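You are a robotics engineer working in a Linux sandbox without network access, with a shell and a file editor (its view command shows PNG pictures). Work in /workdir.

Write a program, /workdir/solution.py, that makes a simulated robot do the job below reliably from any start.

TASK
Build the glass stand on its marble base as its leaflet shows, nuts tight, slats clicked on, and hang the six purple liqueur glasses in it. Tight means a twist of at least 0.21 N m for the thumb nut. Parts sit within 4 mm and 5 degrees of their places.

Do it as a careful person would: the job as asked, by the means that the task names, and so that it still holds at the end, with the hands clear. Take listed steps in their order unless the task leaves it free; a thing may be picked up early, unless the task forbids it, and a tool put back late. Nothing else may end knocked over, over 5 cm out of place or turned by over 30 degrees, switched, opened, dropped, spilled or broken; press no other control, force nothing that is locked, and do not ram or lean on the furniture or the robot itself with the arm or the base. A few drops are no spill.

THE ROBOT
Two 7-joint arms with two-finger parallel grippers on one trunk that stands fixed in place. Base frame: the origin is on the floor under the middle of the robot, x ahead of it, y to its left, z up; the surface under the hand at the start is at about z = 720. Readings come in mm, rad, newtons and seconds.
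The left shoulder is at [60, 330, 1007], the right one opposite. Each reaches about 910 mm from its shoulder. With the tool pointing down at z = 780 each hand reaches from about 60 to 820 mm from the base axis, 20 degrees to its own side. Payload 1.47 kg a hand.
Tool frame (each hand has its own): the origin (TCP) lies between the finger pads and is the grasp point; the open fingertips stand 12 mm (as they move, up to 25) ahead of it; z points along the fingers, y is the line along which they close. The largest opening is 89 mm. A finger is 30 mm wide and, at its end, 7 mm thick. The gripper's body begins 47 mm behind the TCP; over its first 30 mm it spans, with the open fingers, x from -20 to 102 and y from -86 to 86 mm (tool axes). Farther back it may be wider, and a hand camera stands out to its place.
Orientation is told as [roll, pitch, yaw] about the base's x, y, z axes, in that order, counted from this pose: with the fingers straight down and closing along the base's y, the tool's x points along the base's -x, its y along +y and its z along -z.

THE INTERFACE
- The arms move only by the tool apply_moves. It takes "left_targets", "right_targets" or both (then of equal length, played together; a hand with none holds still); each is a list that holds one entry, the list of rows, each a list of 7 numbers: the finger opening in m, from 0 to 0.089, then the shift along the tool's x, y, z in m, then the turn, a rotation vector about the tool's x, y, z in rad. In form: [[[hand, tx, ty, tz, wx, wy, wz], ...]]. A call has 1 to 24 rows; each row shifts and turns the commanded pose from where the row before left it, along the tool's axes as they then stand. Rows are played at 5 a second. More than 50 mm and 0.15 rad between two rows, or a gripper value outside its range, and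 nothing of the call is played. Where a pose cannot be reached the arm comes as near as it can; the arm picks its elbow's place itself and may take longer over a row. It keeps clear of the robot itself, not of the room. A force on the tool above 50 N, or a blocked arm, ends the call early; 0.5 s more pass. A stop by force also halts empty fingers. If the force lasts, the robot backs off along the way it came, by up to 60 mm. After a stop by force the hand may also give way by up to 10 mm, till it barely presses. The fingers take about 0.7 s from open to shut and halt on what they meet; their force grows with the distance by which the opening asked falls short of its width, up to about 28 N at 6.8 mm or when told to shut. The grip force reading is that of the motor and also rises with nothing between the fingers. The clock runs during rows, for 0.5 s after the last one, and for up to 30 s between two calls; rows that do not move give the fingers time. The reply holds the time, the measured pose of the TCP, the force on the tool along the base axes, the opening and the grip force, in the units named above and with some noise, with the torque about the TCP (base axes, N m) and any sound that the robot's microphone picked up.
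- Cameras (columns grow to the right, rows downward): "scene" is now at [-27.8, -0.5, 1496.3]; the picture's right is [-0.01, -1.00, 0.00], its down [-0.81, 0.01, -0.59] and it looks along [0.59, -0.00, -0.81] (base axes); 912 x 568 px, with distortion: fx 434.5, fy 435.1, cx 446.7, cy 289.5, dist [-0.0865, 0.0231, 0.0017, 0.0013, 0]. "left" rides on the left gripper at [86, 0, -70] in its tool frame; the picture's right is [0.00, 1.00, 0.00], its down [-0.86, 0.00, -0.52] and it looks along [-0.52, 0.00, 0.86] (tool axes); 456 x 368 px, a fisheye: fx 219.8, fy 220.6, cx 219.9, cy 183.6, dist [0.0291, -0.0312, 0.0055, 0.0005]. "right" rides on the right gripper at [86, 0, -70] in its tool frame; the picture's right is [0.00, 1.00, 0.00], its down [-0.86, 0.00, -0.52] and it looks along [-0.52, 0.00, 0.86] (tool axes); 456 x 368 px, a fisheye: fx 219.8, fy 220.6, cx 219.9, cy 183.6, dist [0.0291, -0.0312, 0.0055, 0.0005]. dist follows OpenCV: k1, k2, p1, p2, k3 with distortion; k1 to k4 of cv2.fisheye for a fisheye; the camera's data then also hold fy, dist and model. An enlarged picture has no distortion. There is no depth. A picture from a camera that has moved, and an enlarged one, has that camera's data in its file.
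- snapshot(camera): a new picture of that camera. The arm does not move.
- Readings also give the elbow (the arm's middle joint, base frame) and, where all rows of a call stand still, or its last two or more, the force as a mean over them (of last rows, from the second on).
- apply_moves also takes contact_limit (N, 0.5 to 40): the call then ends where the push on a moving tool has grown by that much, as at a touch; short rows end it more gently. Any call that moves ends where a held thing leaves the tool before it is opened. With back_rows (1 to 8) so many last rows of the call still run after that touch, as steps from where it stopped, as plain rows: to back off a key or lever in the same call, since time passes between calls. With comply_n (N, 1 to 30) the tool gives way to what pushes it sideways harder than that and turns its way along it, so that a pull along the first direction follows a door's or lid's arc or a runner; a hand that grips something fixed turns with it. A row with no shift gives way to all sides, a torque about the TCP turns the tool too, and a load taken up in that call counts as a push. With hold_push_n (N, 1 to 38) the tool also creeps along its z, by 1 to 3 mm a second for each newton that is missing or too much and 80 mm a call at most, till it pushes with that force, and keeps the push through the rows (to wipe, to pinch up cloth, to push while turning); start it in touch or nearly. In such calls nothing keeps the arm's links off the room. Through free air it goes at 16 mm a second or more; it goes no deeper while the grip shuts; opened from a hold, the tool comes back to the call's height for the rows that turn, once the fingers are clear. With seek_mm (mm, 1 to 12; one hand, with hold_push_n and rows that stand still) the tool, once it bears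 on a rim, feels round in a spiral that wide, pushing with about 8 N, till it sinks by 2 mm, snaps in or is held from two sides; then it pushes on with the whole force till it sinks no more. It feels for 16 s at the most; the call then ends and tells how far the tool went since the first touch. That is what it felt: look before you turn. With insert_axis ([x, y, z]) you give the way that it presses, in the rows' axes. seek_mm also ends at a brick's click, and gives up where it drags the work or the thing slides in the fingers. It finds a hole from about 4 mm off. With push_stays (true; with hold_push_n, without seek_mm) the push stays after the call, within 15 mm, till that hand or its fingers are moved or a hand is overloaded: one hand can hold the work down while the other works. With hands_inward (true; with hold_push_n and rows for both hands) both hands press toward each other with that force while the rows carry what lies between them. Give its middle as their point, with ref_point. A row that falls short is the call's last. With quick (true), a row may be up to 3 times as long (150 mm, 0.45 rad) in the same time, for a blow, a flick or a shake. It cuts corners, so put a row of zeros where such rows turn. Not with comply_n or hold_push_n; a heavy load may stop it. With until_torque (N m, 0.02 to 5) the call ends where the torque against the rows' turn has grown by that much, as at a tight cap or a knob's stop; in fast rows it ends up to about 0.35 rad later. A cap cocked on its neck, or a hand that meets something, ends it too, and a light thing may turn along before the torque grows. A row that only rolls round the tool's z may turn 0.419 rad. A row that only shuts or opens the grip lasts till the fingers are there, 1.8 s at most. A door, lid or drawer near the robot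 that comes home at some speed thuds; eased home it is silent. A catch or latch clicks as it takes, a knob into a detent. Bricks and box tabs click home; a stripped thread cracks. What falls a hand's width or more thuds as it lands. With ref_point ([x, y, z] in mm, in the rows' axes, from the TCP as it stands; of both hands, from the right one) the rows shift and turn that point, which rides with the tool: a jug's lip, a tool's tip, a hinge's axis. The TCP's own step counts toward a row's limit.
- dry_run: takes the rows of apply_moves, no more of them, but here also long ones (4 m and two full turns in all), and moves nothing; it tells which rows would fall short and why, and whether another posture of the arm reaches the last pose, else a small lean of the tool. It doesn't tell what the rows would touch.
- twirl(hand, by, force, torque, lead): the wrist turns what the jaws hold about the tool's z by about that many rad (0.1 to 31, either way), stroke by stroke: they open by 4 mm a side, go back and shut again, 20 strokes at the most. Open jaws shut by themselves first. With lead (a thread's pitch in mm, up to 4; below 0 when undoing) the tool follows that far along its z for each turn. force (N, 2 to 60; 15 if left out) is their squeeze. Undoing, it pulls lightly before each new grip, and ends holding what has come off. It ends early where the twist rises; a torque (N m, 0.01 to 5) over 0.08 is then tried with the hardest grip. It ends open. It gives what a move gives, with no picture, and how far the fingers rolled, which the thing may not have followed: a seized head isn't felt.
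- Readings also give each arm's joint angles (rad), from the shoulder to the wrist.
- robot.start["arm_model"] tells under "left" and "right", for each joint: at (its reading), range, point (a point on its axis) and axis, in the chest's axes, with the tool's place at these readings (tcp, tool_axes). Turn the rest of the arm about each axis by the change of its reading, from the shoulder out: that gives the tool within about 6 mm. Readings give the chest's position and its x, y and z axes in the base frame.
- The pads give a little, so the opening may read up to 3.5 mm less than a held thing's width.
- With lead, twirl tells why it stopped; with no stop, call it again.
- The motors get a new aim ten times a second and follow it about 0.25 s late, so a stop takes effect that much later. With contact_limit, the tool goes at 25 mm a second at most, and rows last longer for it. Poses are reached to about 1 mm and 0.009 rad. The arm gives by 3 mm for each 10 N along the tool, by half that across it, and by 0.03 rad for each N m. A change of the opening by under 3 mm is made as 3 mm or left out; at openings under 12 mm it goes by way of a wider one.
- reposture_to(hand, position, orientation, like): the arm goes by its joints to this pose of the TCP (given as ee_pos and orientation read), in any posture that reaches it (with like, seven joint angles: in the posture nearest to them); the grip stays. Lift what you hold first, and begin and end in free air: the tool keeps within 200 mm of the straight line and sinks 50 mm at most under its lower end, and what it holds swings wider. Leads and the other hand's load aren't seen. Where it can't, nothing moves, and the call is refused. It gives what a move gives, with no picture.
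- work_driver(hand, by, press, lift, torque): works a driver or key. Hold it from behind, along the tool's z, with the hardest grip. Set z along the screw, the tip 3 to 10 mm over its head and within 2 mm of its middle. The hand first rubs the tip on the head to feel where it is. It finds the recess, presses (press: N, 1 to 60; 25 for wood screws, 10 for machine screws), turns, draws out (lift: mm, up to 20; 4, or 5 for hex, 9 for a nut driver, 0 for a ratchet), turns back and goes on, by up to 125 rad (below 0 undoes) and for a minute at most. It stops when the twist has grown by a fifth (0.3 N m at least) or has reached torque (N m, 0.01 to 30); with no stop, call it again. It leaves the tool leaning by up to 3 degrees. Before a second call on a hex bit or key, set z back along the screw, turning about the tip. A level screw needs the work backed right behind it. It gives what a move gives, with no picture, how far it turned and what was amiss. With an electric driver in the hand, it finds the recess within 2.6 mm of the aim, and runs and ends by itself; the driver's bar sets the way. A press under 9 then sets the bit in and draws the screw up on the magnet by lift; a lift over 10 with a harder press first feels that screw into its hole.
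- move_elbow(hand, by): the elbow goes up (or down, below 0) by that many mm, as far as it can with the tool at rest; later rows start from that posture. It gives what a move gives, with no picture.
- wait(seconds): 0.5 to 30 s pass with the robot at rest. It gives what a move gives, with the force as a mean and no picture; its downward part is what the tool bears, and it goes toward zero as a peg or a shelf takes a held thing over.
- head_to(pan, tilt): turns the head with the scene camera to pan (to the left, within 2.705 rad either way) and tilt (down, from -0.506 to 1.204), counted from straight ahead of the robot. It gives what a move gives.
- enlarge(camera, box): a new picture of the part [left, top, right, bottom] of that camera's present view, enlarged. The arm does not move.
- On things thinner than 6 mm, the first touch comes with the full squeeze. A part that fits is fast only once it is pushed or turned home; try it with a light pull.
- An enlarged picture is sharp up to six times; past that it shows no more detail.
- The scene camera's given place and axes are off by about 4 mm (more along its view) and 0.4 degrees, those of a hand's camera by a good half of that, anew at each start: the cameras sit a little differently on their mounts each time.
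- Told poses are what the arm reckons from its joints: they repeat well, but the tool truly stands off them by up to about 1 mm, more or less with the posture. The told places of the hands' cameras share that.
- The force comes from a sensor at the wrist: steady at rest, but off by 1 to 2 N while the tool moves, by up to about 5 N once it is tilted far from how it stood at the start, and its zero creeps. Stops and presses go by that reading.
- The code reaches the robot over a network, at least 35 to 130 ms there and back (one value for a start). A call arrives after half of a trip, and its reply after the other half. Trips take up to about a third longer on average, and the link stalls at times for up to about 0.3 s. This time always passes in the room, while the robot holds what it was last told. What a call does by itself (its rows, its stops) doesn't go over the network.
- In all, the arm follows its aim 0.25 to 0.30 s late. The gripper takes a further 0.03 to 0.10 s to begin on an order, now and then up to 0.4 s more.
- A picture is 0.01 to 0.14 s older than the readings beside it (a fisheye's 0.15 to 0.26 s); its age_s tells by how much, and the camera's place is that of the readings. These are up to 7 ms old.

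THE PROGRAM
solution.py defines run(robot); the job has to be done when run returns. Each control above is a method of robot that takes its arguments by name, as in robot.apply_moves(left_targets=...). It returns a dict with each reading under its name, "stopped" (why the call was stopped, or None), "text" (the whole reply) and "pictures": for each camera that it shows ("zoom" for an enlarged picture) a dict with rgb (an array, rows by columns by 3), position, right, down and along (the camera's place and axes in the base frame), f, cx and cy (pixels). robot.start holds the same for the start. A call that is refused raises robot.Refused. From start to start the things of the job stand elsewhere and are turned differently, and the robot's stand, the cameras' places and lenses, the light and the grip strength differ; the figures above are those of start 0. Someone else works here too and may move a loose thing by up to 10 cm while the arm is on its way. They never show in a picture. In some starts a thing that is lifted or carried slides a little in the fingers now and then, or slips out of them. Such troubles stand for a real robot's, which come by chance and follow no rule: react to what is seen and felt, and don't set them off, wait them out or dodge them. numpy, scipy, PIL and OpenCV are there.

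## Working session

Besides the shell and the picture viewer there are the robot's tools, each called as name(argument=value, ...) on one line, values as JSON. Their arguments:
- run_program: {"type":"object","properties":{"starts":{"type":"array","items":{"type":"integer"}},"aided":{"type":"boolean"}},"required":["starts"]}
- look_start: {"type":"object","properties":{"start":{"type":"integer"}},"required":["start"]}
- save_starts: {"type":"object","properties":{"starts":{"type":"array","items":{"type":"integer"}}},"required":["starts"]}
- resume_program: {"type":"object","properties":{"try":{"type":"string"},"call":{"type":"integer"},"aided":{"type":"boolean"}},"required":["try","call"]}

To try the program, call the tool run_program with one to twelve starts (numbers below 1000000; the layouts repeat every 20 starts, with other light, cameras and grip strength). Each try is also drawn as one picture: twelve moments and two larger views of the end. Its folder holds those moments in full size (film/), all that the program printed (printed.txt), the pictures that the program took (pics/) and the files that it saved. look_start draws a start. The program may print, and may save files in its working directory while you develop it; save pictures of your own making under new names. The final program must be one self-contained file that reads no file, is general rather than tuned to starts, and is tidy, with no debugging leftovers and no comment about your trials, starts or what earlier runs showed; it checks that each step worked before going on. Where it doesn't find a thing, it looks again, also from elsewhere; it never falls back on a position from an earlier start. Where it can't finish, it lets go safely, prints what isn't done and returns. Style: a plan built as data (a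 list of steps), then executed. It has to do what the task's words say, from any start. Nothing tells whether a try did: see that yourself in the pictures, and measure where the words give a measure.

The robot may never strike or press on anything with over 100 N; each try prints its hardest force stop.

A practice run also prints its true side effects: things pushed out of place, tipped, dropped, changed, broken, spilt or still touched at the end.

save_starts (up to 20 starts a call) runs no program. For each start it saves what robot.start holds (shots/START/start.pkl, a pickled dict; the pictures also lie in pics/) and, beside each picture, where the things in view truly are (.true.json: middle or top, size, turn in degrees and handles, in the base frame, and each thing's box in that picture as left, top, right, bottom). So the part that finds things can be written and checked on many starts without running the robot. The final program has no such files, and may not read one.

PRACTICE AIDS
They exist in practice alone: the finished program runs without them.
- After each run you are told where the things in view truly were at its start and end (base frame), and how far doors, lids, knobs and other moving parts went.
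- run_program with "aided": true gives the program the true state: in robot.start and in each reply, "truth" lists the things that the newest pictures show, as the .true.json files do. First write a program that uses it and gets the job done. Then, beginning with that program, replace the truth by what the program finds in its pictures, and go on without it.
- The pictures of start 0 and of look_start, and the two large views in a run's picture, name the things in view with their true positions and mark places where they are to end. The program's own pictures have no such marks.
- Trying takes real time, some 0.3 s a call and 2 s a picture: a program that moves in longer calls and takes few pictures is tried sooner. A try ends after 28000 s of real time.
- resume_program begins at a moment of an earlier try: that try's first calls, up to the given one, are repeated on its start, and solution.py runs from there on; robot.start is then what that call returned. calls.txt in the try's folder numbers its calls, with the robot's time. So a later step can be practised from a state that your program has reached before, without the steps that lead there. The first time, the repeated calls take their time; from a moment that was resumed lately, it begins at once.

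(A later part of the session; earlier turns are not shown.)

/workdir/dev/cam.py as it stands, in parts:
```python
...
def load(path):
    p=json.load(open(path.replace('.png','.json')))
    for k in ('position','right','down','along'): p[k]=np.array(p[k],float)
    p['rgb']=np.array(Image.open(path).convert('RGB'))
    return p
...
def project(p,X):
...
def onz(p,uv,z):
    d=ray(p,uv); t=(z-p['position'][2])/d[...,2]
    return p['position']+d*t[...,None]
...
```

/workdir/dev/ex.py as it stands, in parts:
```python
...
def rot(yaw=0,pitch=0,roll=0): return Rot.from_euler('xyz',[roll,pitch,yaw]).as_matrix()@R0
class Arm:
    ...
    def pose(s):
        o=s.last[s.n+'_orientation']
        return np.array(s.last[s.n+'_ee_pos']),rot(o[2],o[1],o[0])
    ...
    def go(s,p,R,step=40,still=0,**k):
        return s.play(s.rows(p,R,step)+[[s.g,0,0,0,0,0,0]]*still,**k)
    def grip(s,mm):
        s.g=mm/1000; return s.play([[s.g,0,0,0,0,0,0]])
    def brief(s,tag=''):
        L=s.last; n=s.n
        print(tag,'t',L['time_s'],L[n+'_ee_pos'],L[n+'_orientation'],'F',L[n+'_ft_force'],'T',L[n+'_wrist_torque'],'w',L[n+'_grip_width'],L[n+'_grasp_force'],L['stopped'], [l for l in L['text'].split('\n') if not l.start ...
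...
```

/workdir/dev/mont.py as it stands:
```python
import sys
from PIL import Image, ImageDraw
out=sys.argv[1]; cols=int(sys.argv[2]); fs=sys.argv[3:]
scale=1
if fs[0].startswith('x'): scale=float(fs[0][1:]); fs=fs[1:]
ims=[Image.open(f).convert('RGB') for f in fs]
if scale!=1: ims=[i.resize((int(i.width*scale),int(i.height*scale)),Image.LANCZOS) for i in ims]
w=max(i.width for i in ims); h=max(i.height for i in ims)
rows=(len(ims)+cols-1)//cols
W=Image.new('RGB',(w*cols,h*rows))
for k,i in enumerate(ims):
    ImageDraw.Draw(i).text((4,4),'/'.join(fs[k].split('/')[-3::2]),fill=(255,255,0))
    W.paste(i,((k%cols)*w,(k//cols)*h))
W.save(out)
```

View /workdir/view/a.png

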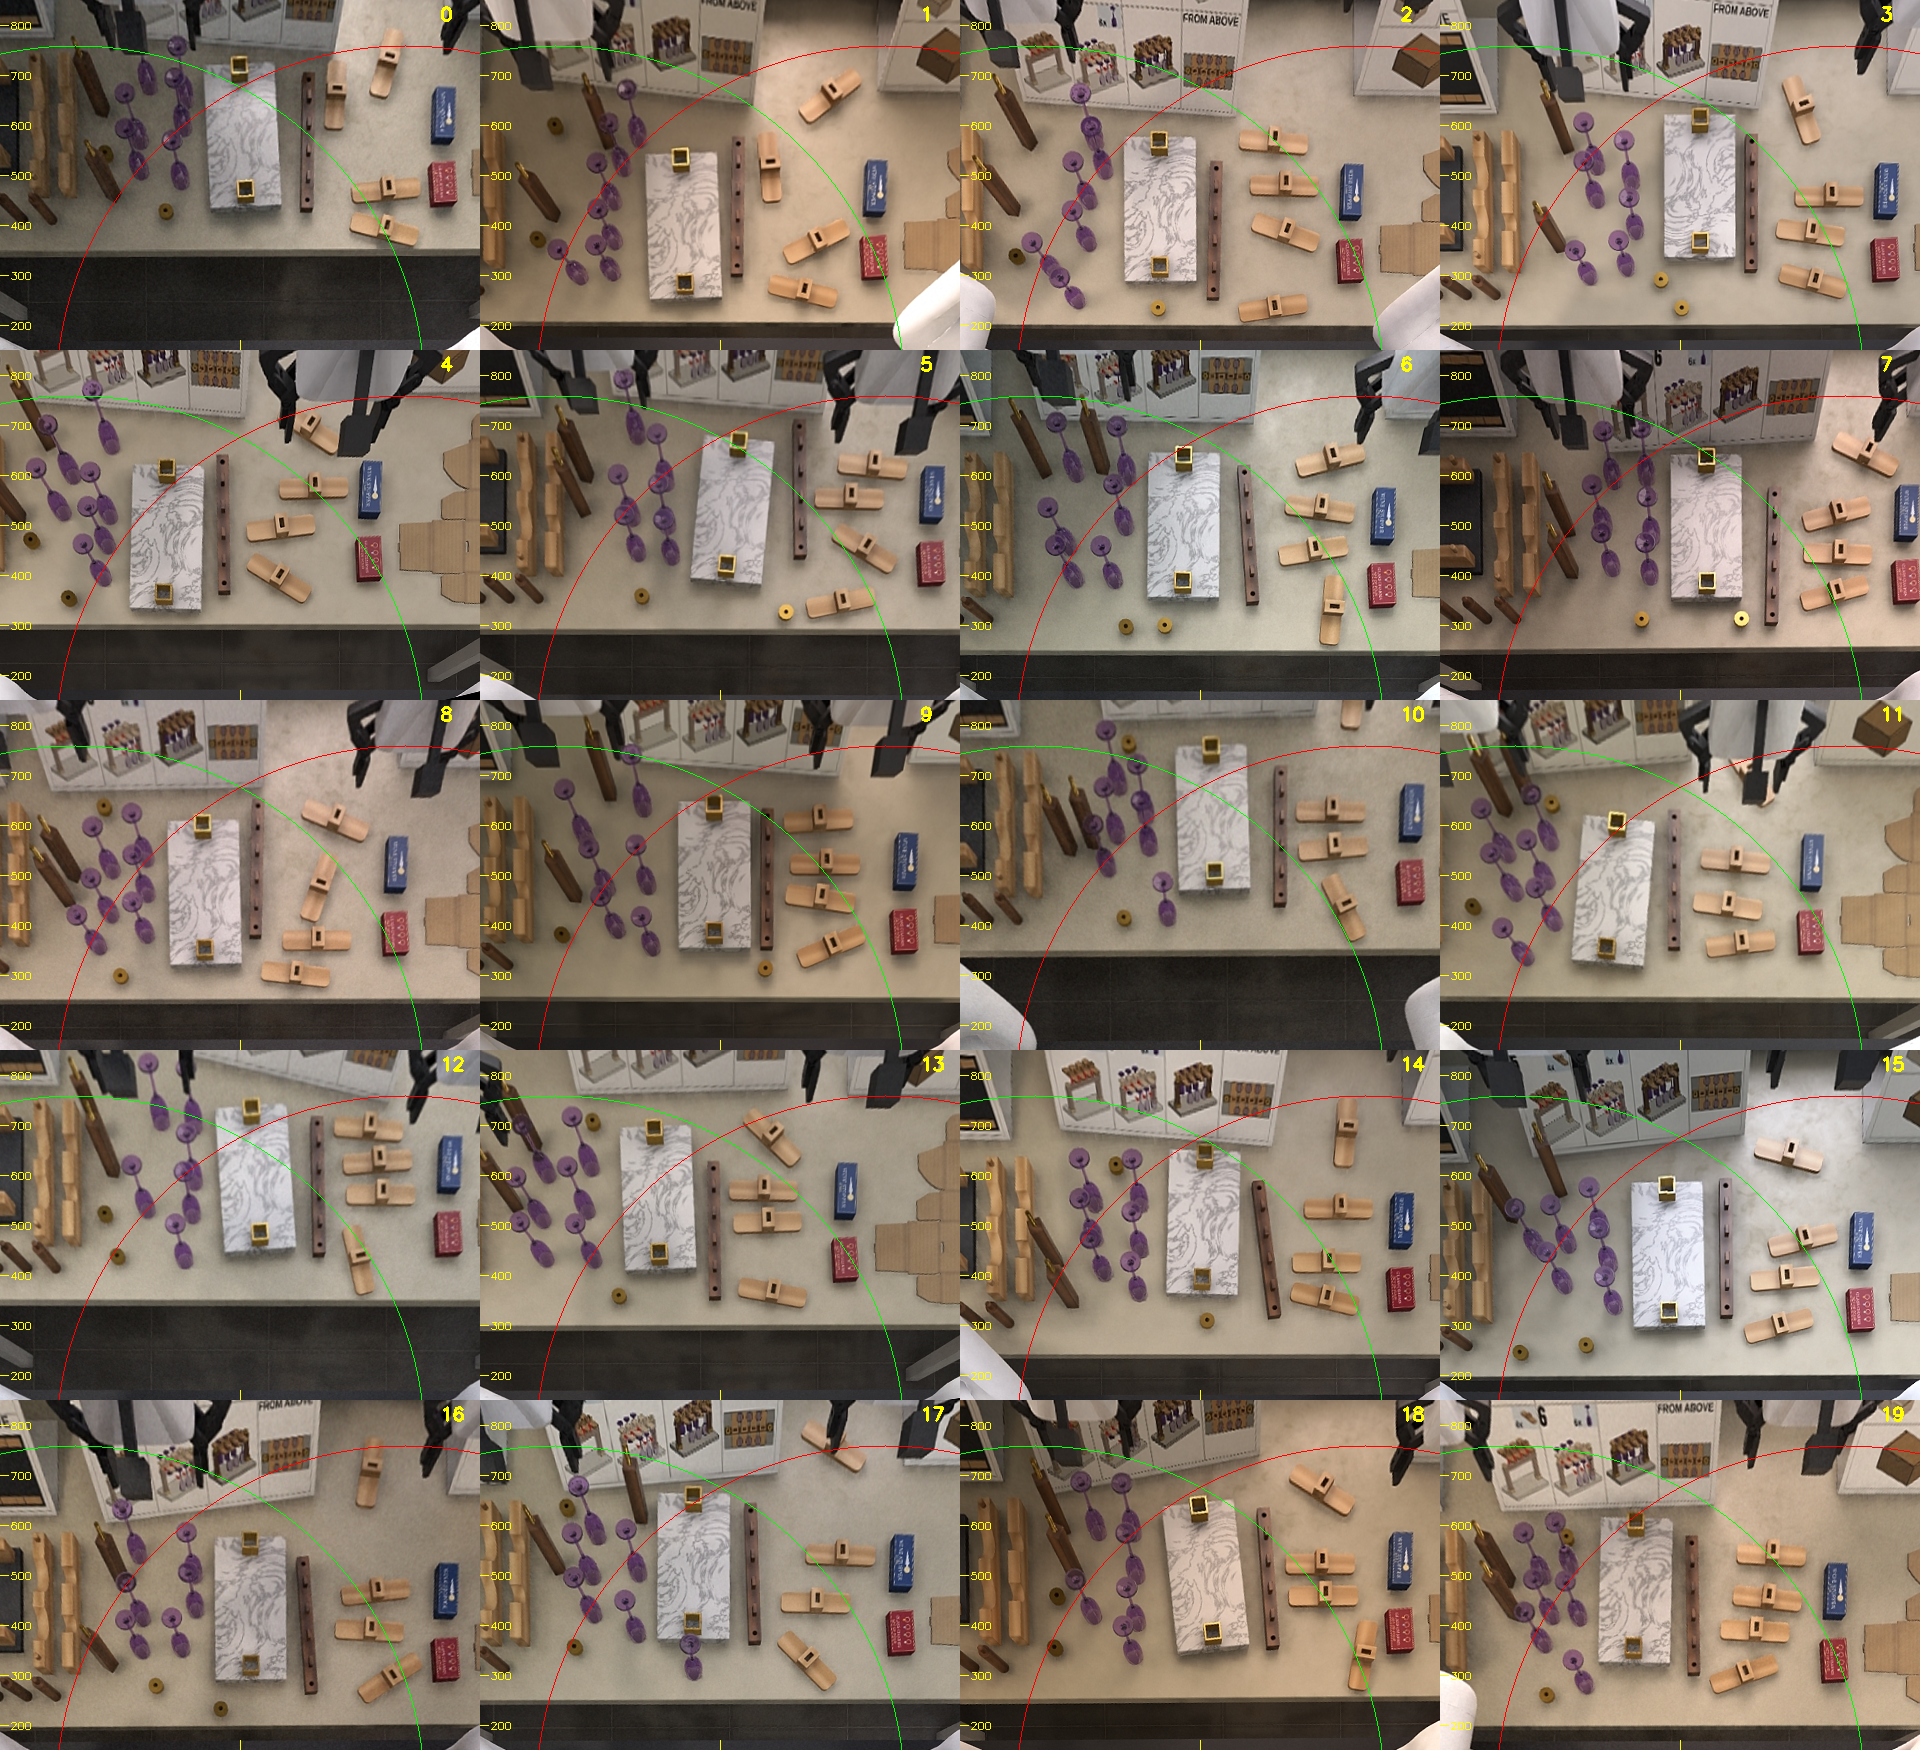

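```bash
cd /workdir; P=runs/004_start4/pics; python3 dev/mont.py view/b.png 3 $P/01*.png
```

```text
(no output)
```

View /workdir/view/b.png

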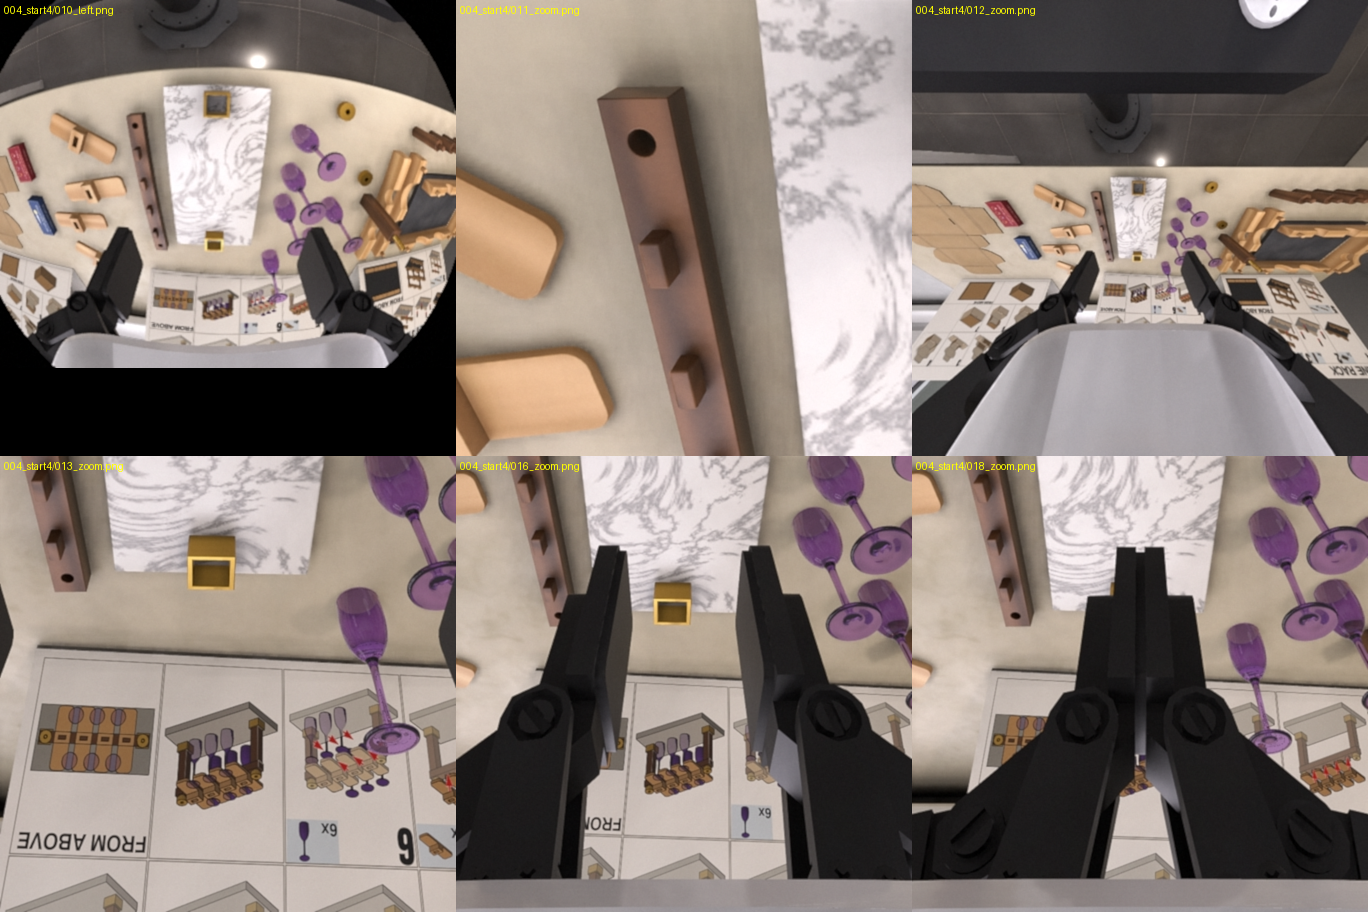

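```bash
cd /workdir/dev; python3 -c "
from cam import *
np.set_printoptions(precision=1,suppress=True)
P='../runs/003_start4/pics/%03d_zoom.png'
def o(n,uv,z,t=''): print(t,onz(load(P%n),np.array(uv,float),z))
o(10,[383,280],755,'near sock'); o(9,[1420-912,825-572],755,'far sock')
o(12,[388,1002-572],738,'beam hole near'); o(11,[1412-912,122],738,'far hole')
o(13,[1378-912,807-572],742,'slat')
o(14,[380,1415-1144],738,'nut'); o(7,[1271-912,540],738,'nut2')
o(7,[[1208-912,320],[1239-912,333],[1255-912,313]],720,'post bottom')
for z in (850,870,890): o(7,[1185-912,170],z,'post top')
o(6,[[93,335],[130,370],[167,335]],720,'glass rim')
for z in (800,820,840): o(6,[105,214],z,'foot')
o(6,[[193,465],[483,548],[621,90],[375,33]],735,'base')
"

```

```text
near sock [348.3 147.2 755. ]
far sock [586.5 141.6 755. ]
beam hole near [374.7  31.4 738. ]
far hole [610.8  34.6 738. ]
slat [490.1 -80.8 742. ]
nut [460.3 409.8 738. ]
nut2 [346.1 335.8 738. ]
post bottom [[507.2 455.1 720. ]
 [502.4 429.8 720. ]
 [521.9 426.4 720. ]]
post top [523.5 446.1 850. ]
post top [506.2 432.9 870. ]
post top [488.9 419.6 890. ]
glass rim [[391.2 293.3 720. ]
 [377.2 268.5 720. ]
 [401.3 257.8 720. ]]
foot [411.4 283.5 800. ]
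foot [398.5 275.9 820. ]
foot [385.7 268.3 840. ]
base [[328.7 217.4 735. ]
 [324.3  76.7 735. ]
 [605.1  71.1 735. ]
 [608.1 209.3 735. ]]
```

```bash
cd /workdir; cat >> dev/ex.py <<'EOF'
def aim(s,X,mm):
    p,R=s.pose()
    C=np.array([[0,1,0],[-0.856,0,-0.517],[-0.517,0,0.856]])@R.T
    cam={'position':p+R@[86,0,-70],'right':C[0],'down':C[1],'along':C[2],'f':219.8,'fy':220.6,'cx':219.9,'cy':183.6,'model':'fisheye','dist':[0.0291,-0.0312,0.0055,0.0005]}
    u,v=project(cam,X); h=max(30,220*mm/2/np.linalg.norm(np.array(X)-cam['position']))
    r=s.r.enlarge(camera=s.n,box=[float(u-h),float(v-h),float(u+h),float(v+h)])
    return r['pictures']['zoom']
Arm.aim=aim
EOF
cat > solution.py <<'EOF'
import sys; sys.path.insert(0,'/workdir/dev')
from ex import *
def run(robot):
    L=Arm(robot,'left'); Rr=Arm(robot,'right')
    log=[]
    def look(A,tag,X,mm):
        p=A.aim(X,mm); log.append((tag,A.n,A.pose(),p))
    Rr.go([400,-300,1000],rot(-0.2))
    for z in (830,900):
        for yaw in (0,1.2,2.4) if z==830 else (2.4,1.2,0):
            L.go([348,147,z],rot(yaw),still=2); L.brief('sock')
            look(L,'sock',[348,147,750],60)
            look(L,'farsock',[586,142,750],60)
            if z==900:
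                look(L,'corner',[328,217,735],60); look(L,'corner',[324,77,735],60)
    for yaw in (0.2,1.3,2.4):
        L.go([398,276,900],rot(yaw),still=2); look(L,'foot',[398,276,820],60);  look(L,'glass',[398,276,780],140); look(L,'nut',[346,336,730],50)
    L.go([398,276,950],rot(2.4))
    for yaw in (2.4,1.4,0.4):
        L.go([512,437,930],rot(yaw),still=2); look(L,'posttop',[512,437,845],70);  look(L,'post',[512,437,790],170)
    L.go([512,437,960],rot(0.4))
    L.go([346,336,960],rot(0.4))
    L.go([300,400,900],rot(0.4),still=2); look(L,'nut',[346,336,730],50)
    L.go([300,400,1000],rot(0.4))
    for yaw in (0,-1.2,-2.4):
        Rr.go([400,32,830],rot(yaw),still=2); Rr.brief('beam'); look(Rr,'hole',[375,31,735],50); look(Rr,'tenon',[415,32,740],50); look(Rr,'beam',[450,32,735],200)
    Rr.go([490,-81,830],rot(-2.4))
    for yaw in (-2.4,-1.2,0):
        Rr.go([490,-81,820],rot(yaw),still=2); look(Rr,'boss',[490,-81,738],60); look(Rr,'slat',[490,-81,725],160)
    # touch the table
    Rr.go([340,-200,800],rot(0))
    for g in (89,70,50,36,24,12,0):
        Rr.grip(g)
        Rr.go([340,-200,750],rot(0),still=1)
        Rr.go([340,-200,725],rot(0),step=1.2,contact_limit=3); Rr.brief('touch%d'%g)
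        Rr.last=robot.wait(seconds=0.5); Rr.brief('   wait')
        Rr.go([340,-200,760],rot(0),still=2); Rr.brief('   up')
        look(Rr,'fingers%d'%g,Rr.pose()[0]+[0,0,-10],70 if g<50 else 120)
    pickle.dump(log,open('survey.pkl','wb'))
EOF
```

```text
(no output)
```

run_program(starts=[4])

```text
start 4: the program crashed; ended at 12 s after 10 calls; force stops 0; side effects: none; picture: runs/005_start4/film.png
truly, at the start (base frame, mm): 
truly, at the end (base frame, mm): 
sock t 5.3 [348.1, 146.7, 829.9] [0.002, 0.0, 0.002] F [0.0, 0.1, 0.1] T [0.0, 0.0, 0.01] w 88.8 0.0 None ["left joints allow a turn about the tool's z of: [1.222, -5.585]"]
sock t 8.3 [347.9, 146.2, 830.1] [-0.002, 0.0, 1.197] F [-0.1, -0.2, 0.1] T [0.03, -0.01, 0.0] w 88.8 0.0 None ["left joints allow a turn about the tool's z of: [2.443, -4.363]"]
sock t 11.4 [347.9, 147.6, 830.1] [0.0, 0.0, 2.403] F [0.2, -0.2, 0.1] T [0.03, 0.03, 0.0] w 88.8 0.0 None ["left joints allow a turn about the tool's z of: [3.665, -3.142]"]
Traceback (most recent call last):
  File "solution.py", line 13, in run
    look(L,'farsock',[586,142,750],60)
    ~~~~^^^^^^^^^^^^^^^^^^^^^^^^^^^^^^
  File "solution.py", line 7, in look
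    p=A.aim(X,mm); log.append((tag,A.n,A.pose(),p))
  File "/workdir/dev/ex.py", line 44, in aim
    r=s.r.enlarge(camera=s.n,box=[float(u-h),float(v-h),float(u+h),float(v+h)])
Refused: -37.51895865729074 is not a number from 0 to 368
```

```bash
cd /workdir; python3 - <<'EOF'
s=open('dev/ex.py').read()
s=s.replace("    r=s.r.enlarge(camera=s.n,box=[float(u-h)","    h=min(h,150); u=np.clip(u,h+1,455-h); v=np.clip(v,h+1,367-h)\n    r=s.r.enlarge(camera=s.n,box=[float(u-h)")
open('dev/ex.py','w').write(s)
EOF
```

```text
(no output)
```

run_program(starts=[4])

```text
start 4: the program ran to its end; ended at 113 s after 117 calls; force stops 0; side effects: none; picture: runs/006_start4/film.png
truly, at the start (base frame, mm): 
truly, at the end (base frame, mm): 
0 None ["right joints allow a turn about the tool's z of: [5.76, -0.349]"]
touch24 t 97.4 [338.9, -199.4, 744.8] [-0.002, 0.0, -0.002] F [0.0, -0.3, 0.0] T [0.04, 0.0, 0.0] w 24.0 0.0 stopped in row 6 (right hand): the force on the tool changed by as much as was asked; the commanded pose now lies on the row's line, as far along as the tool got ["right joints allow a turn about the tool's z of: [5.76, -0.349]", "stopped in row 6 (right hand): the force on the tool changed by as much as was asked; the commanded pose now lies on the row's line, as far along as the tool got"]
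   wait t 98.6 [340.2, -199.4, 744.8] [-0.002, 0.0, -0.002] F [0.0, -0.3, -0.2] T [0.04, 0.01, 0.01] w 24.0 0.0 None []
   up t 99.8 [339.7, -200.2, 759.7] [-0.002, 0.0, -0.002] F [0.0, -0.2, -0.1] T [0.03, 0.0, -0.01] w 24.0 0.0 None ["right joints allow a turn about the tool's z of: [5.76, -0.349]"]
touch12 t 103.9 [340.0, -200.1, 744.9] [-0.002, 0.0, -0.002] F [-0.1, -0.2, -0.2] T [0.03, -0.01, 0.01] w 11.9 0.0 stopped in row 6 (right hand): the force on the tool changed by as much as was asked; the commanded pose now lies on the row's line, as far along as the tool got ["right joints allow a turn about the tool's z of: [5.76, -0.349]", "stopped in row 6 (right hand): the force on the tool changed by as much as was asked; the commanded pose now lies on the row's line, as far along as the tool got"]
   wait t 105.0 [339.9, -200.2, 744.9] [-0.002, 0.0, -0.002] F [0.0, -0.3, 0.0] T [0.05, -0.01, 0.01] w 11.9 0.1 None []
   up t 106.2 [340.4, -199.7, 760.1] [0.003, 0.0, 0.002] F [0.1, -0.2, 0.3] T [0.03, 0.02, 0.01] w 11.9 0.0 None ["right joints allow a turn about the tool's z of: [5.76, -0.349]"]
touch0 t 110.4 [340.1, -200.2, 743.9] [0.003, 0.0, 0.002] F [0.1, -0.2, 0.3] T [0.05, 0.0, 0.01] w 0.0 22.8 stopped in row 7 (right hand): the force on the tool changed by as much as was asked; the commanded pose now lies on the row's line, as far along as the tool got ["right joints allow a turn about the tool's z of: [5.76, -0.349]", "stopped in row 7 (right hand): the force on the tool changed by as much as was asked; the commanded pose now lies on the row's line, as far along as the tool got"]
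   wait t 111.5 [340.0, -200.3, 743.9] [0.003, 0.0, 0.002] F [0.1, -0.3, 0.1] T [0.04, 0.01, 0.01] w 0.0 22.5 None []
   up t 112.8 [339.1, -200.0, 759.8] [-0.007, -0.002, 0.004] F [0.1, -0.3, -0.2] T [0.04, 0.02, 0.0] w 0.0 22.8 None ["right joints allow a turn about the tool's z of: [5.76, -0.349]"]
```

```bash
cd /workdir; grep -A2 touch runs/006_start4/printed.txt | cut -c1-130; ls runs/006_start4; cd dev; python3 -c "
from cam import *
from PIL import ImageDraw
log=pickle.load(open('../runs/006_start4/survey.pkl','rb'))
print([(i,l[0]) for i,l in enumerate(log)])
def mont(ix,cols,out):
    W=Image.new('RGB',(456*cols,456*((len(ix)+cols-1)//cols)))
    for k,i in enumerate(ix):
        im=Image.fromarray(log[i][3]['rgb']); ImageDraw.Draw(im).text((4,4),str(i),fill=(255,0,0)); W.paste(im,(456*(k%cols),456*(k//cols)))
    W.save(out)
mont([0,2,4,6,24,25,26,27,28,29,30,31,33,34,35,36],4,'../view/a.png')
mont([40,41,42,43,44,46,49,50,51,52,53,54,55,58,59,61],4,'../view/b.png')
"
```

```text
touch89 t 70.1 [339.5, -199.7, 732.0] [-0.002, 0.002, -0.004] F [0.1, -0.5, 0.1] T [0.07, 0.01, 0.01] w 88.8 0.1 stopped in row 17
   wait t 71.2 [339.6, -199.6, 732.0] [-0.002, 0.002, -0.004] F [0.0, -0.3, -0.1] T [0.05, 0.02, 0.02] w 88.8 0.1 None []
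   up t 72.5 [340.3, -201.2, 759.5] [0.003, -0.002, -0.002] F [-0.1, -0.1, -0.3] T [0.02, -0.01, 0.0] w 88.8 0.0 None ["right join
touch70 t 77.6 [339.7, -199.4, 738.5] [0.004, 0.0, 0.0] F [0.2, -0.1, 0.3] T [0.01, 0.0, 0.02] w 69.9 0.2 stopped in row 11 (right
   wait t 78.7 [339.6, -199.4, 738.5] [0.004, 0.0, 0.0] F [0.2, -0.1, 0.3] T [0.0, 0.01, 0.02] w 69.9 0.3 None []
   up t 79.9 [340.1, -200.5, 759.8] [0.004, 0.0, -0.002] F [0.0, -0.4, -0.2] T [0.06, 0.01, 0.0] w 69.9 0.0 None ["right joints al
touch50 t 84.5 [340.0, -199.4, 742.8] [0.003, 0.0, 0.001] F [0.1, -0.2, 0.6] T [0.04, 0.0, 0.01] w 50.0 0.0 stopped in row 9 (righ
   wait t 85.6 [339.8, -199.6, 742.8] [0.003, 0.0, 0.001] F [0.1, -0.3, 0.4] T [0.05, -0.01, 0.01] w 50.0 0.1 None []
   up t 86.9 [340.5, -200.3, 759.6] [-0.007, 0.002, 0.0] F [0.1, -0.3, -0.1] T [0.04, 0.03, 0.0] w 50.0 0.0 None ["right joints al
touch36 t 91.0 [339.5, -199.5, 744.2] [0.003, 0.0, -0.002] F [0.3, -0.3, 0.3] T [0.03, 0.02, 0.01] w 35.9 0.1 stopped in row 7 (ri
   wait t 92.1 [339.4, -199.5, 744.2] [0.003, 0.0, -0.002] F [0.2, -0.3, 0.2] T [0.04, 0.02, 0.01] w 35.9 0.1 None []
   up t 93.3 [340.5, -200.6, 759.9] [0.003, 0.0, -0.002] F [0.0, -0.4, -0.1] T [0.06, 0.0, 0.0] w 35.9 0.0 None ["right joints all
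touch24 t 97.4 [338.9, -199.4, 744.8] [-0.002, 0.0, -0.002] F [0.0, -0.3, 0.0] T [0.04, 0.0, 0.0] w 24.0 0.0 stopped in row 6 (rig
   wait t 98.6 [340.2, -199.4, 744.8] [-0.002, 0.0, -0.002] F [0.0, -0.3, -0.2] T [0.04, 0.01, 0.01] w 24.0 0.0 None []
   up t 99.8 [339.7, -200.2, 759.7] [-0.002, 0.0, -0.002] F [0.0, -0.2, -0.1] T [0.03, 0.0, -0.01] w 24.0 0.0 None ["right joints 
touch12 t 103.9 [340.0, -200.1, 744.9] [-0.002, 0.0, -0.002] F [-0.1, -0.2, -0.2] T [0.03, -0.01, 0.01] w 11.9 0.0 stopped in row 
   wait t 105.0 [339.9, -200.2, 744.9] [-0.002, 0.0, -0.002] F [0.0, -0.3, 0.0] T [0.05, -0.01, 0.01] w 11.9 0.1 None []
   up t 106.2 [340.4, -199.7, 760.1] [0.003, 0.0, 0.002] F [0.1, -0.2, 0.3] T [0.03, 0.02, 0.01] w 11.9 0.0 None ["right joints al
touch0 t 110.4 [340.1, -200.2, 743.9] [0.003, 0.0, 0.002] F [0.1, -0.2, 0.3] T [0.05, 0.0, 0.01] w 0.0 22.8 stopped in row 7 (righ
   wait t 111.5 [340.0, -200.3, 743.9] [0.003, 0.0, 0.002] F [0.1, -0.3, 0.1] T [0.04, 0.01, 0.01] w 0.0 22.5 None []
   up t 112.8 [339.1, -200.0, 759.8] [-0.007, -0.002, 0.004] F [0.1, -0.3, -0.2] T [0.04, 0.02, 0.0] w 0.0 22.8 None ["right joint
calls.txt
film
film.png
pics
printed.txt
solution.py
survey.pkl
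[(0, 'sock'), (1, 'farsock'), (2, 'sock'), (3, 'farsock'), (4, 'sock'), (5, 'farsock'), (6, 'sock'), (7, 'farsock'), (8, 'corner'), (9, 'corner'), (10, 'sock'), (11, 'farsock'), (12, 'corner'), (13, 'corner'), (14, 'sock'), (15, 'farsock'), (16, 'corner'), (17, 'corner'), (18, 'foot'), (19, 'glass'), (20, 'nut'), (21, 'foot'), (22, 'glass'), (23, 'nut'), (24, 'foot'), (25, 'glass'), (26, 'nut'), (27, 'posttop'), (28, 'post'), (29, 'posttop'), (30, 'post'), (31, 'posttop'), (32, 'post'), (33, 'nut'), (34, 'hole'), (35, 'tenon'), (36, 'beam'), (37, 'hole'), (38, 'tenon'), (39, 'beam'), (40, 'hole'), (41, 'tenon'), (42, 'beam'), (43, 'boss'), (44, 'slat'), (45, 'boss'), (46, 'slat'), (47, 'boss'), (48, 'slat'), (49, 'fingers89'), (50, 'fingers70'), (51, 'fingers50'), (52, 'fingers36'), (53, 'fingers24'), (54, 'fingers12'), (55, 'fingers0')]Traceback (most recent call last):
  File "<string>", line 12, in <module>
    mont([40,41,42,43,44,46,49,50,51,52,53,54,55,58,59,61],4,'../view/b.png')
    ~~~~^^^^^^^^^^^^^^^^^^^^^^^^^^^^^^^^^^^^^^^^^^^^^^^^^^^^^^^^^^^^^^^^^^^^^
  File "<string>", line 9, in mont
    im=Image.fromarray(log[i][3]['rgb']); ImageDraw.Draw(im).text((4,4),str(i),fill=(255,0,0)); W.paste(im,(456*(k%cols),456*(k//cols)))
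                       ~~~^^^
IndexError: list index out of range
```

```bash
cd /workdir/dev; cat > mlog.py <<'EOF'
from cam import *
from PIL import ImageDraw
def mont(pics,ix,cols,out):
    W=Image.new('RGB',(456*cols,456*((len(ix)+cols-1)//cols)))
    for k,i in enumerate(ix):
        im=Image.fromarray(pics[i]); ImageDraw.Draw(im).text((4,4),str(i),fill=(255,0,0)); W.paste(im,(456*(k%cols),456*(k//cols)))
    W.save(out)
EOF
python3 -c "
from mlog import *
log=pickle.load(open('../runs/006_start4/survey.pkl','rb')); P=[l[3]['rgb'] for l in log]
mont(P,[0,2,4,18,19,22,20,33,27,28,29,31],4,'../view/a.png')
mont(P,[34,37,35,38,36,43,45,47,46,49,52,55],4,'../view/b.png')
"
```

```text
(no output)
```

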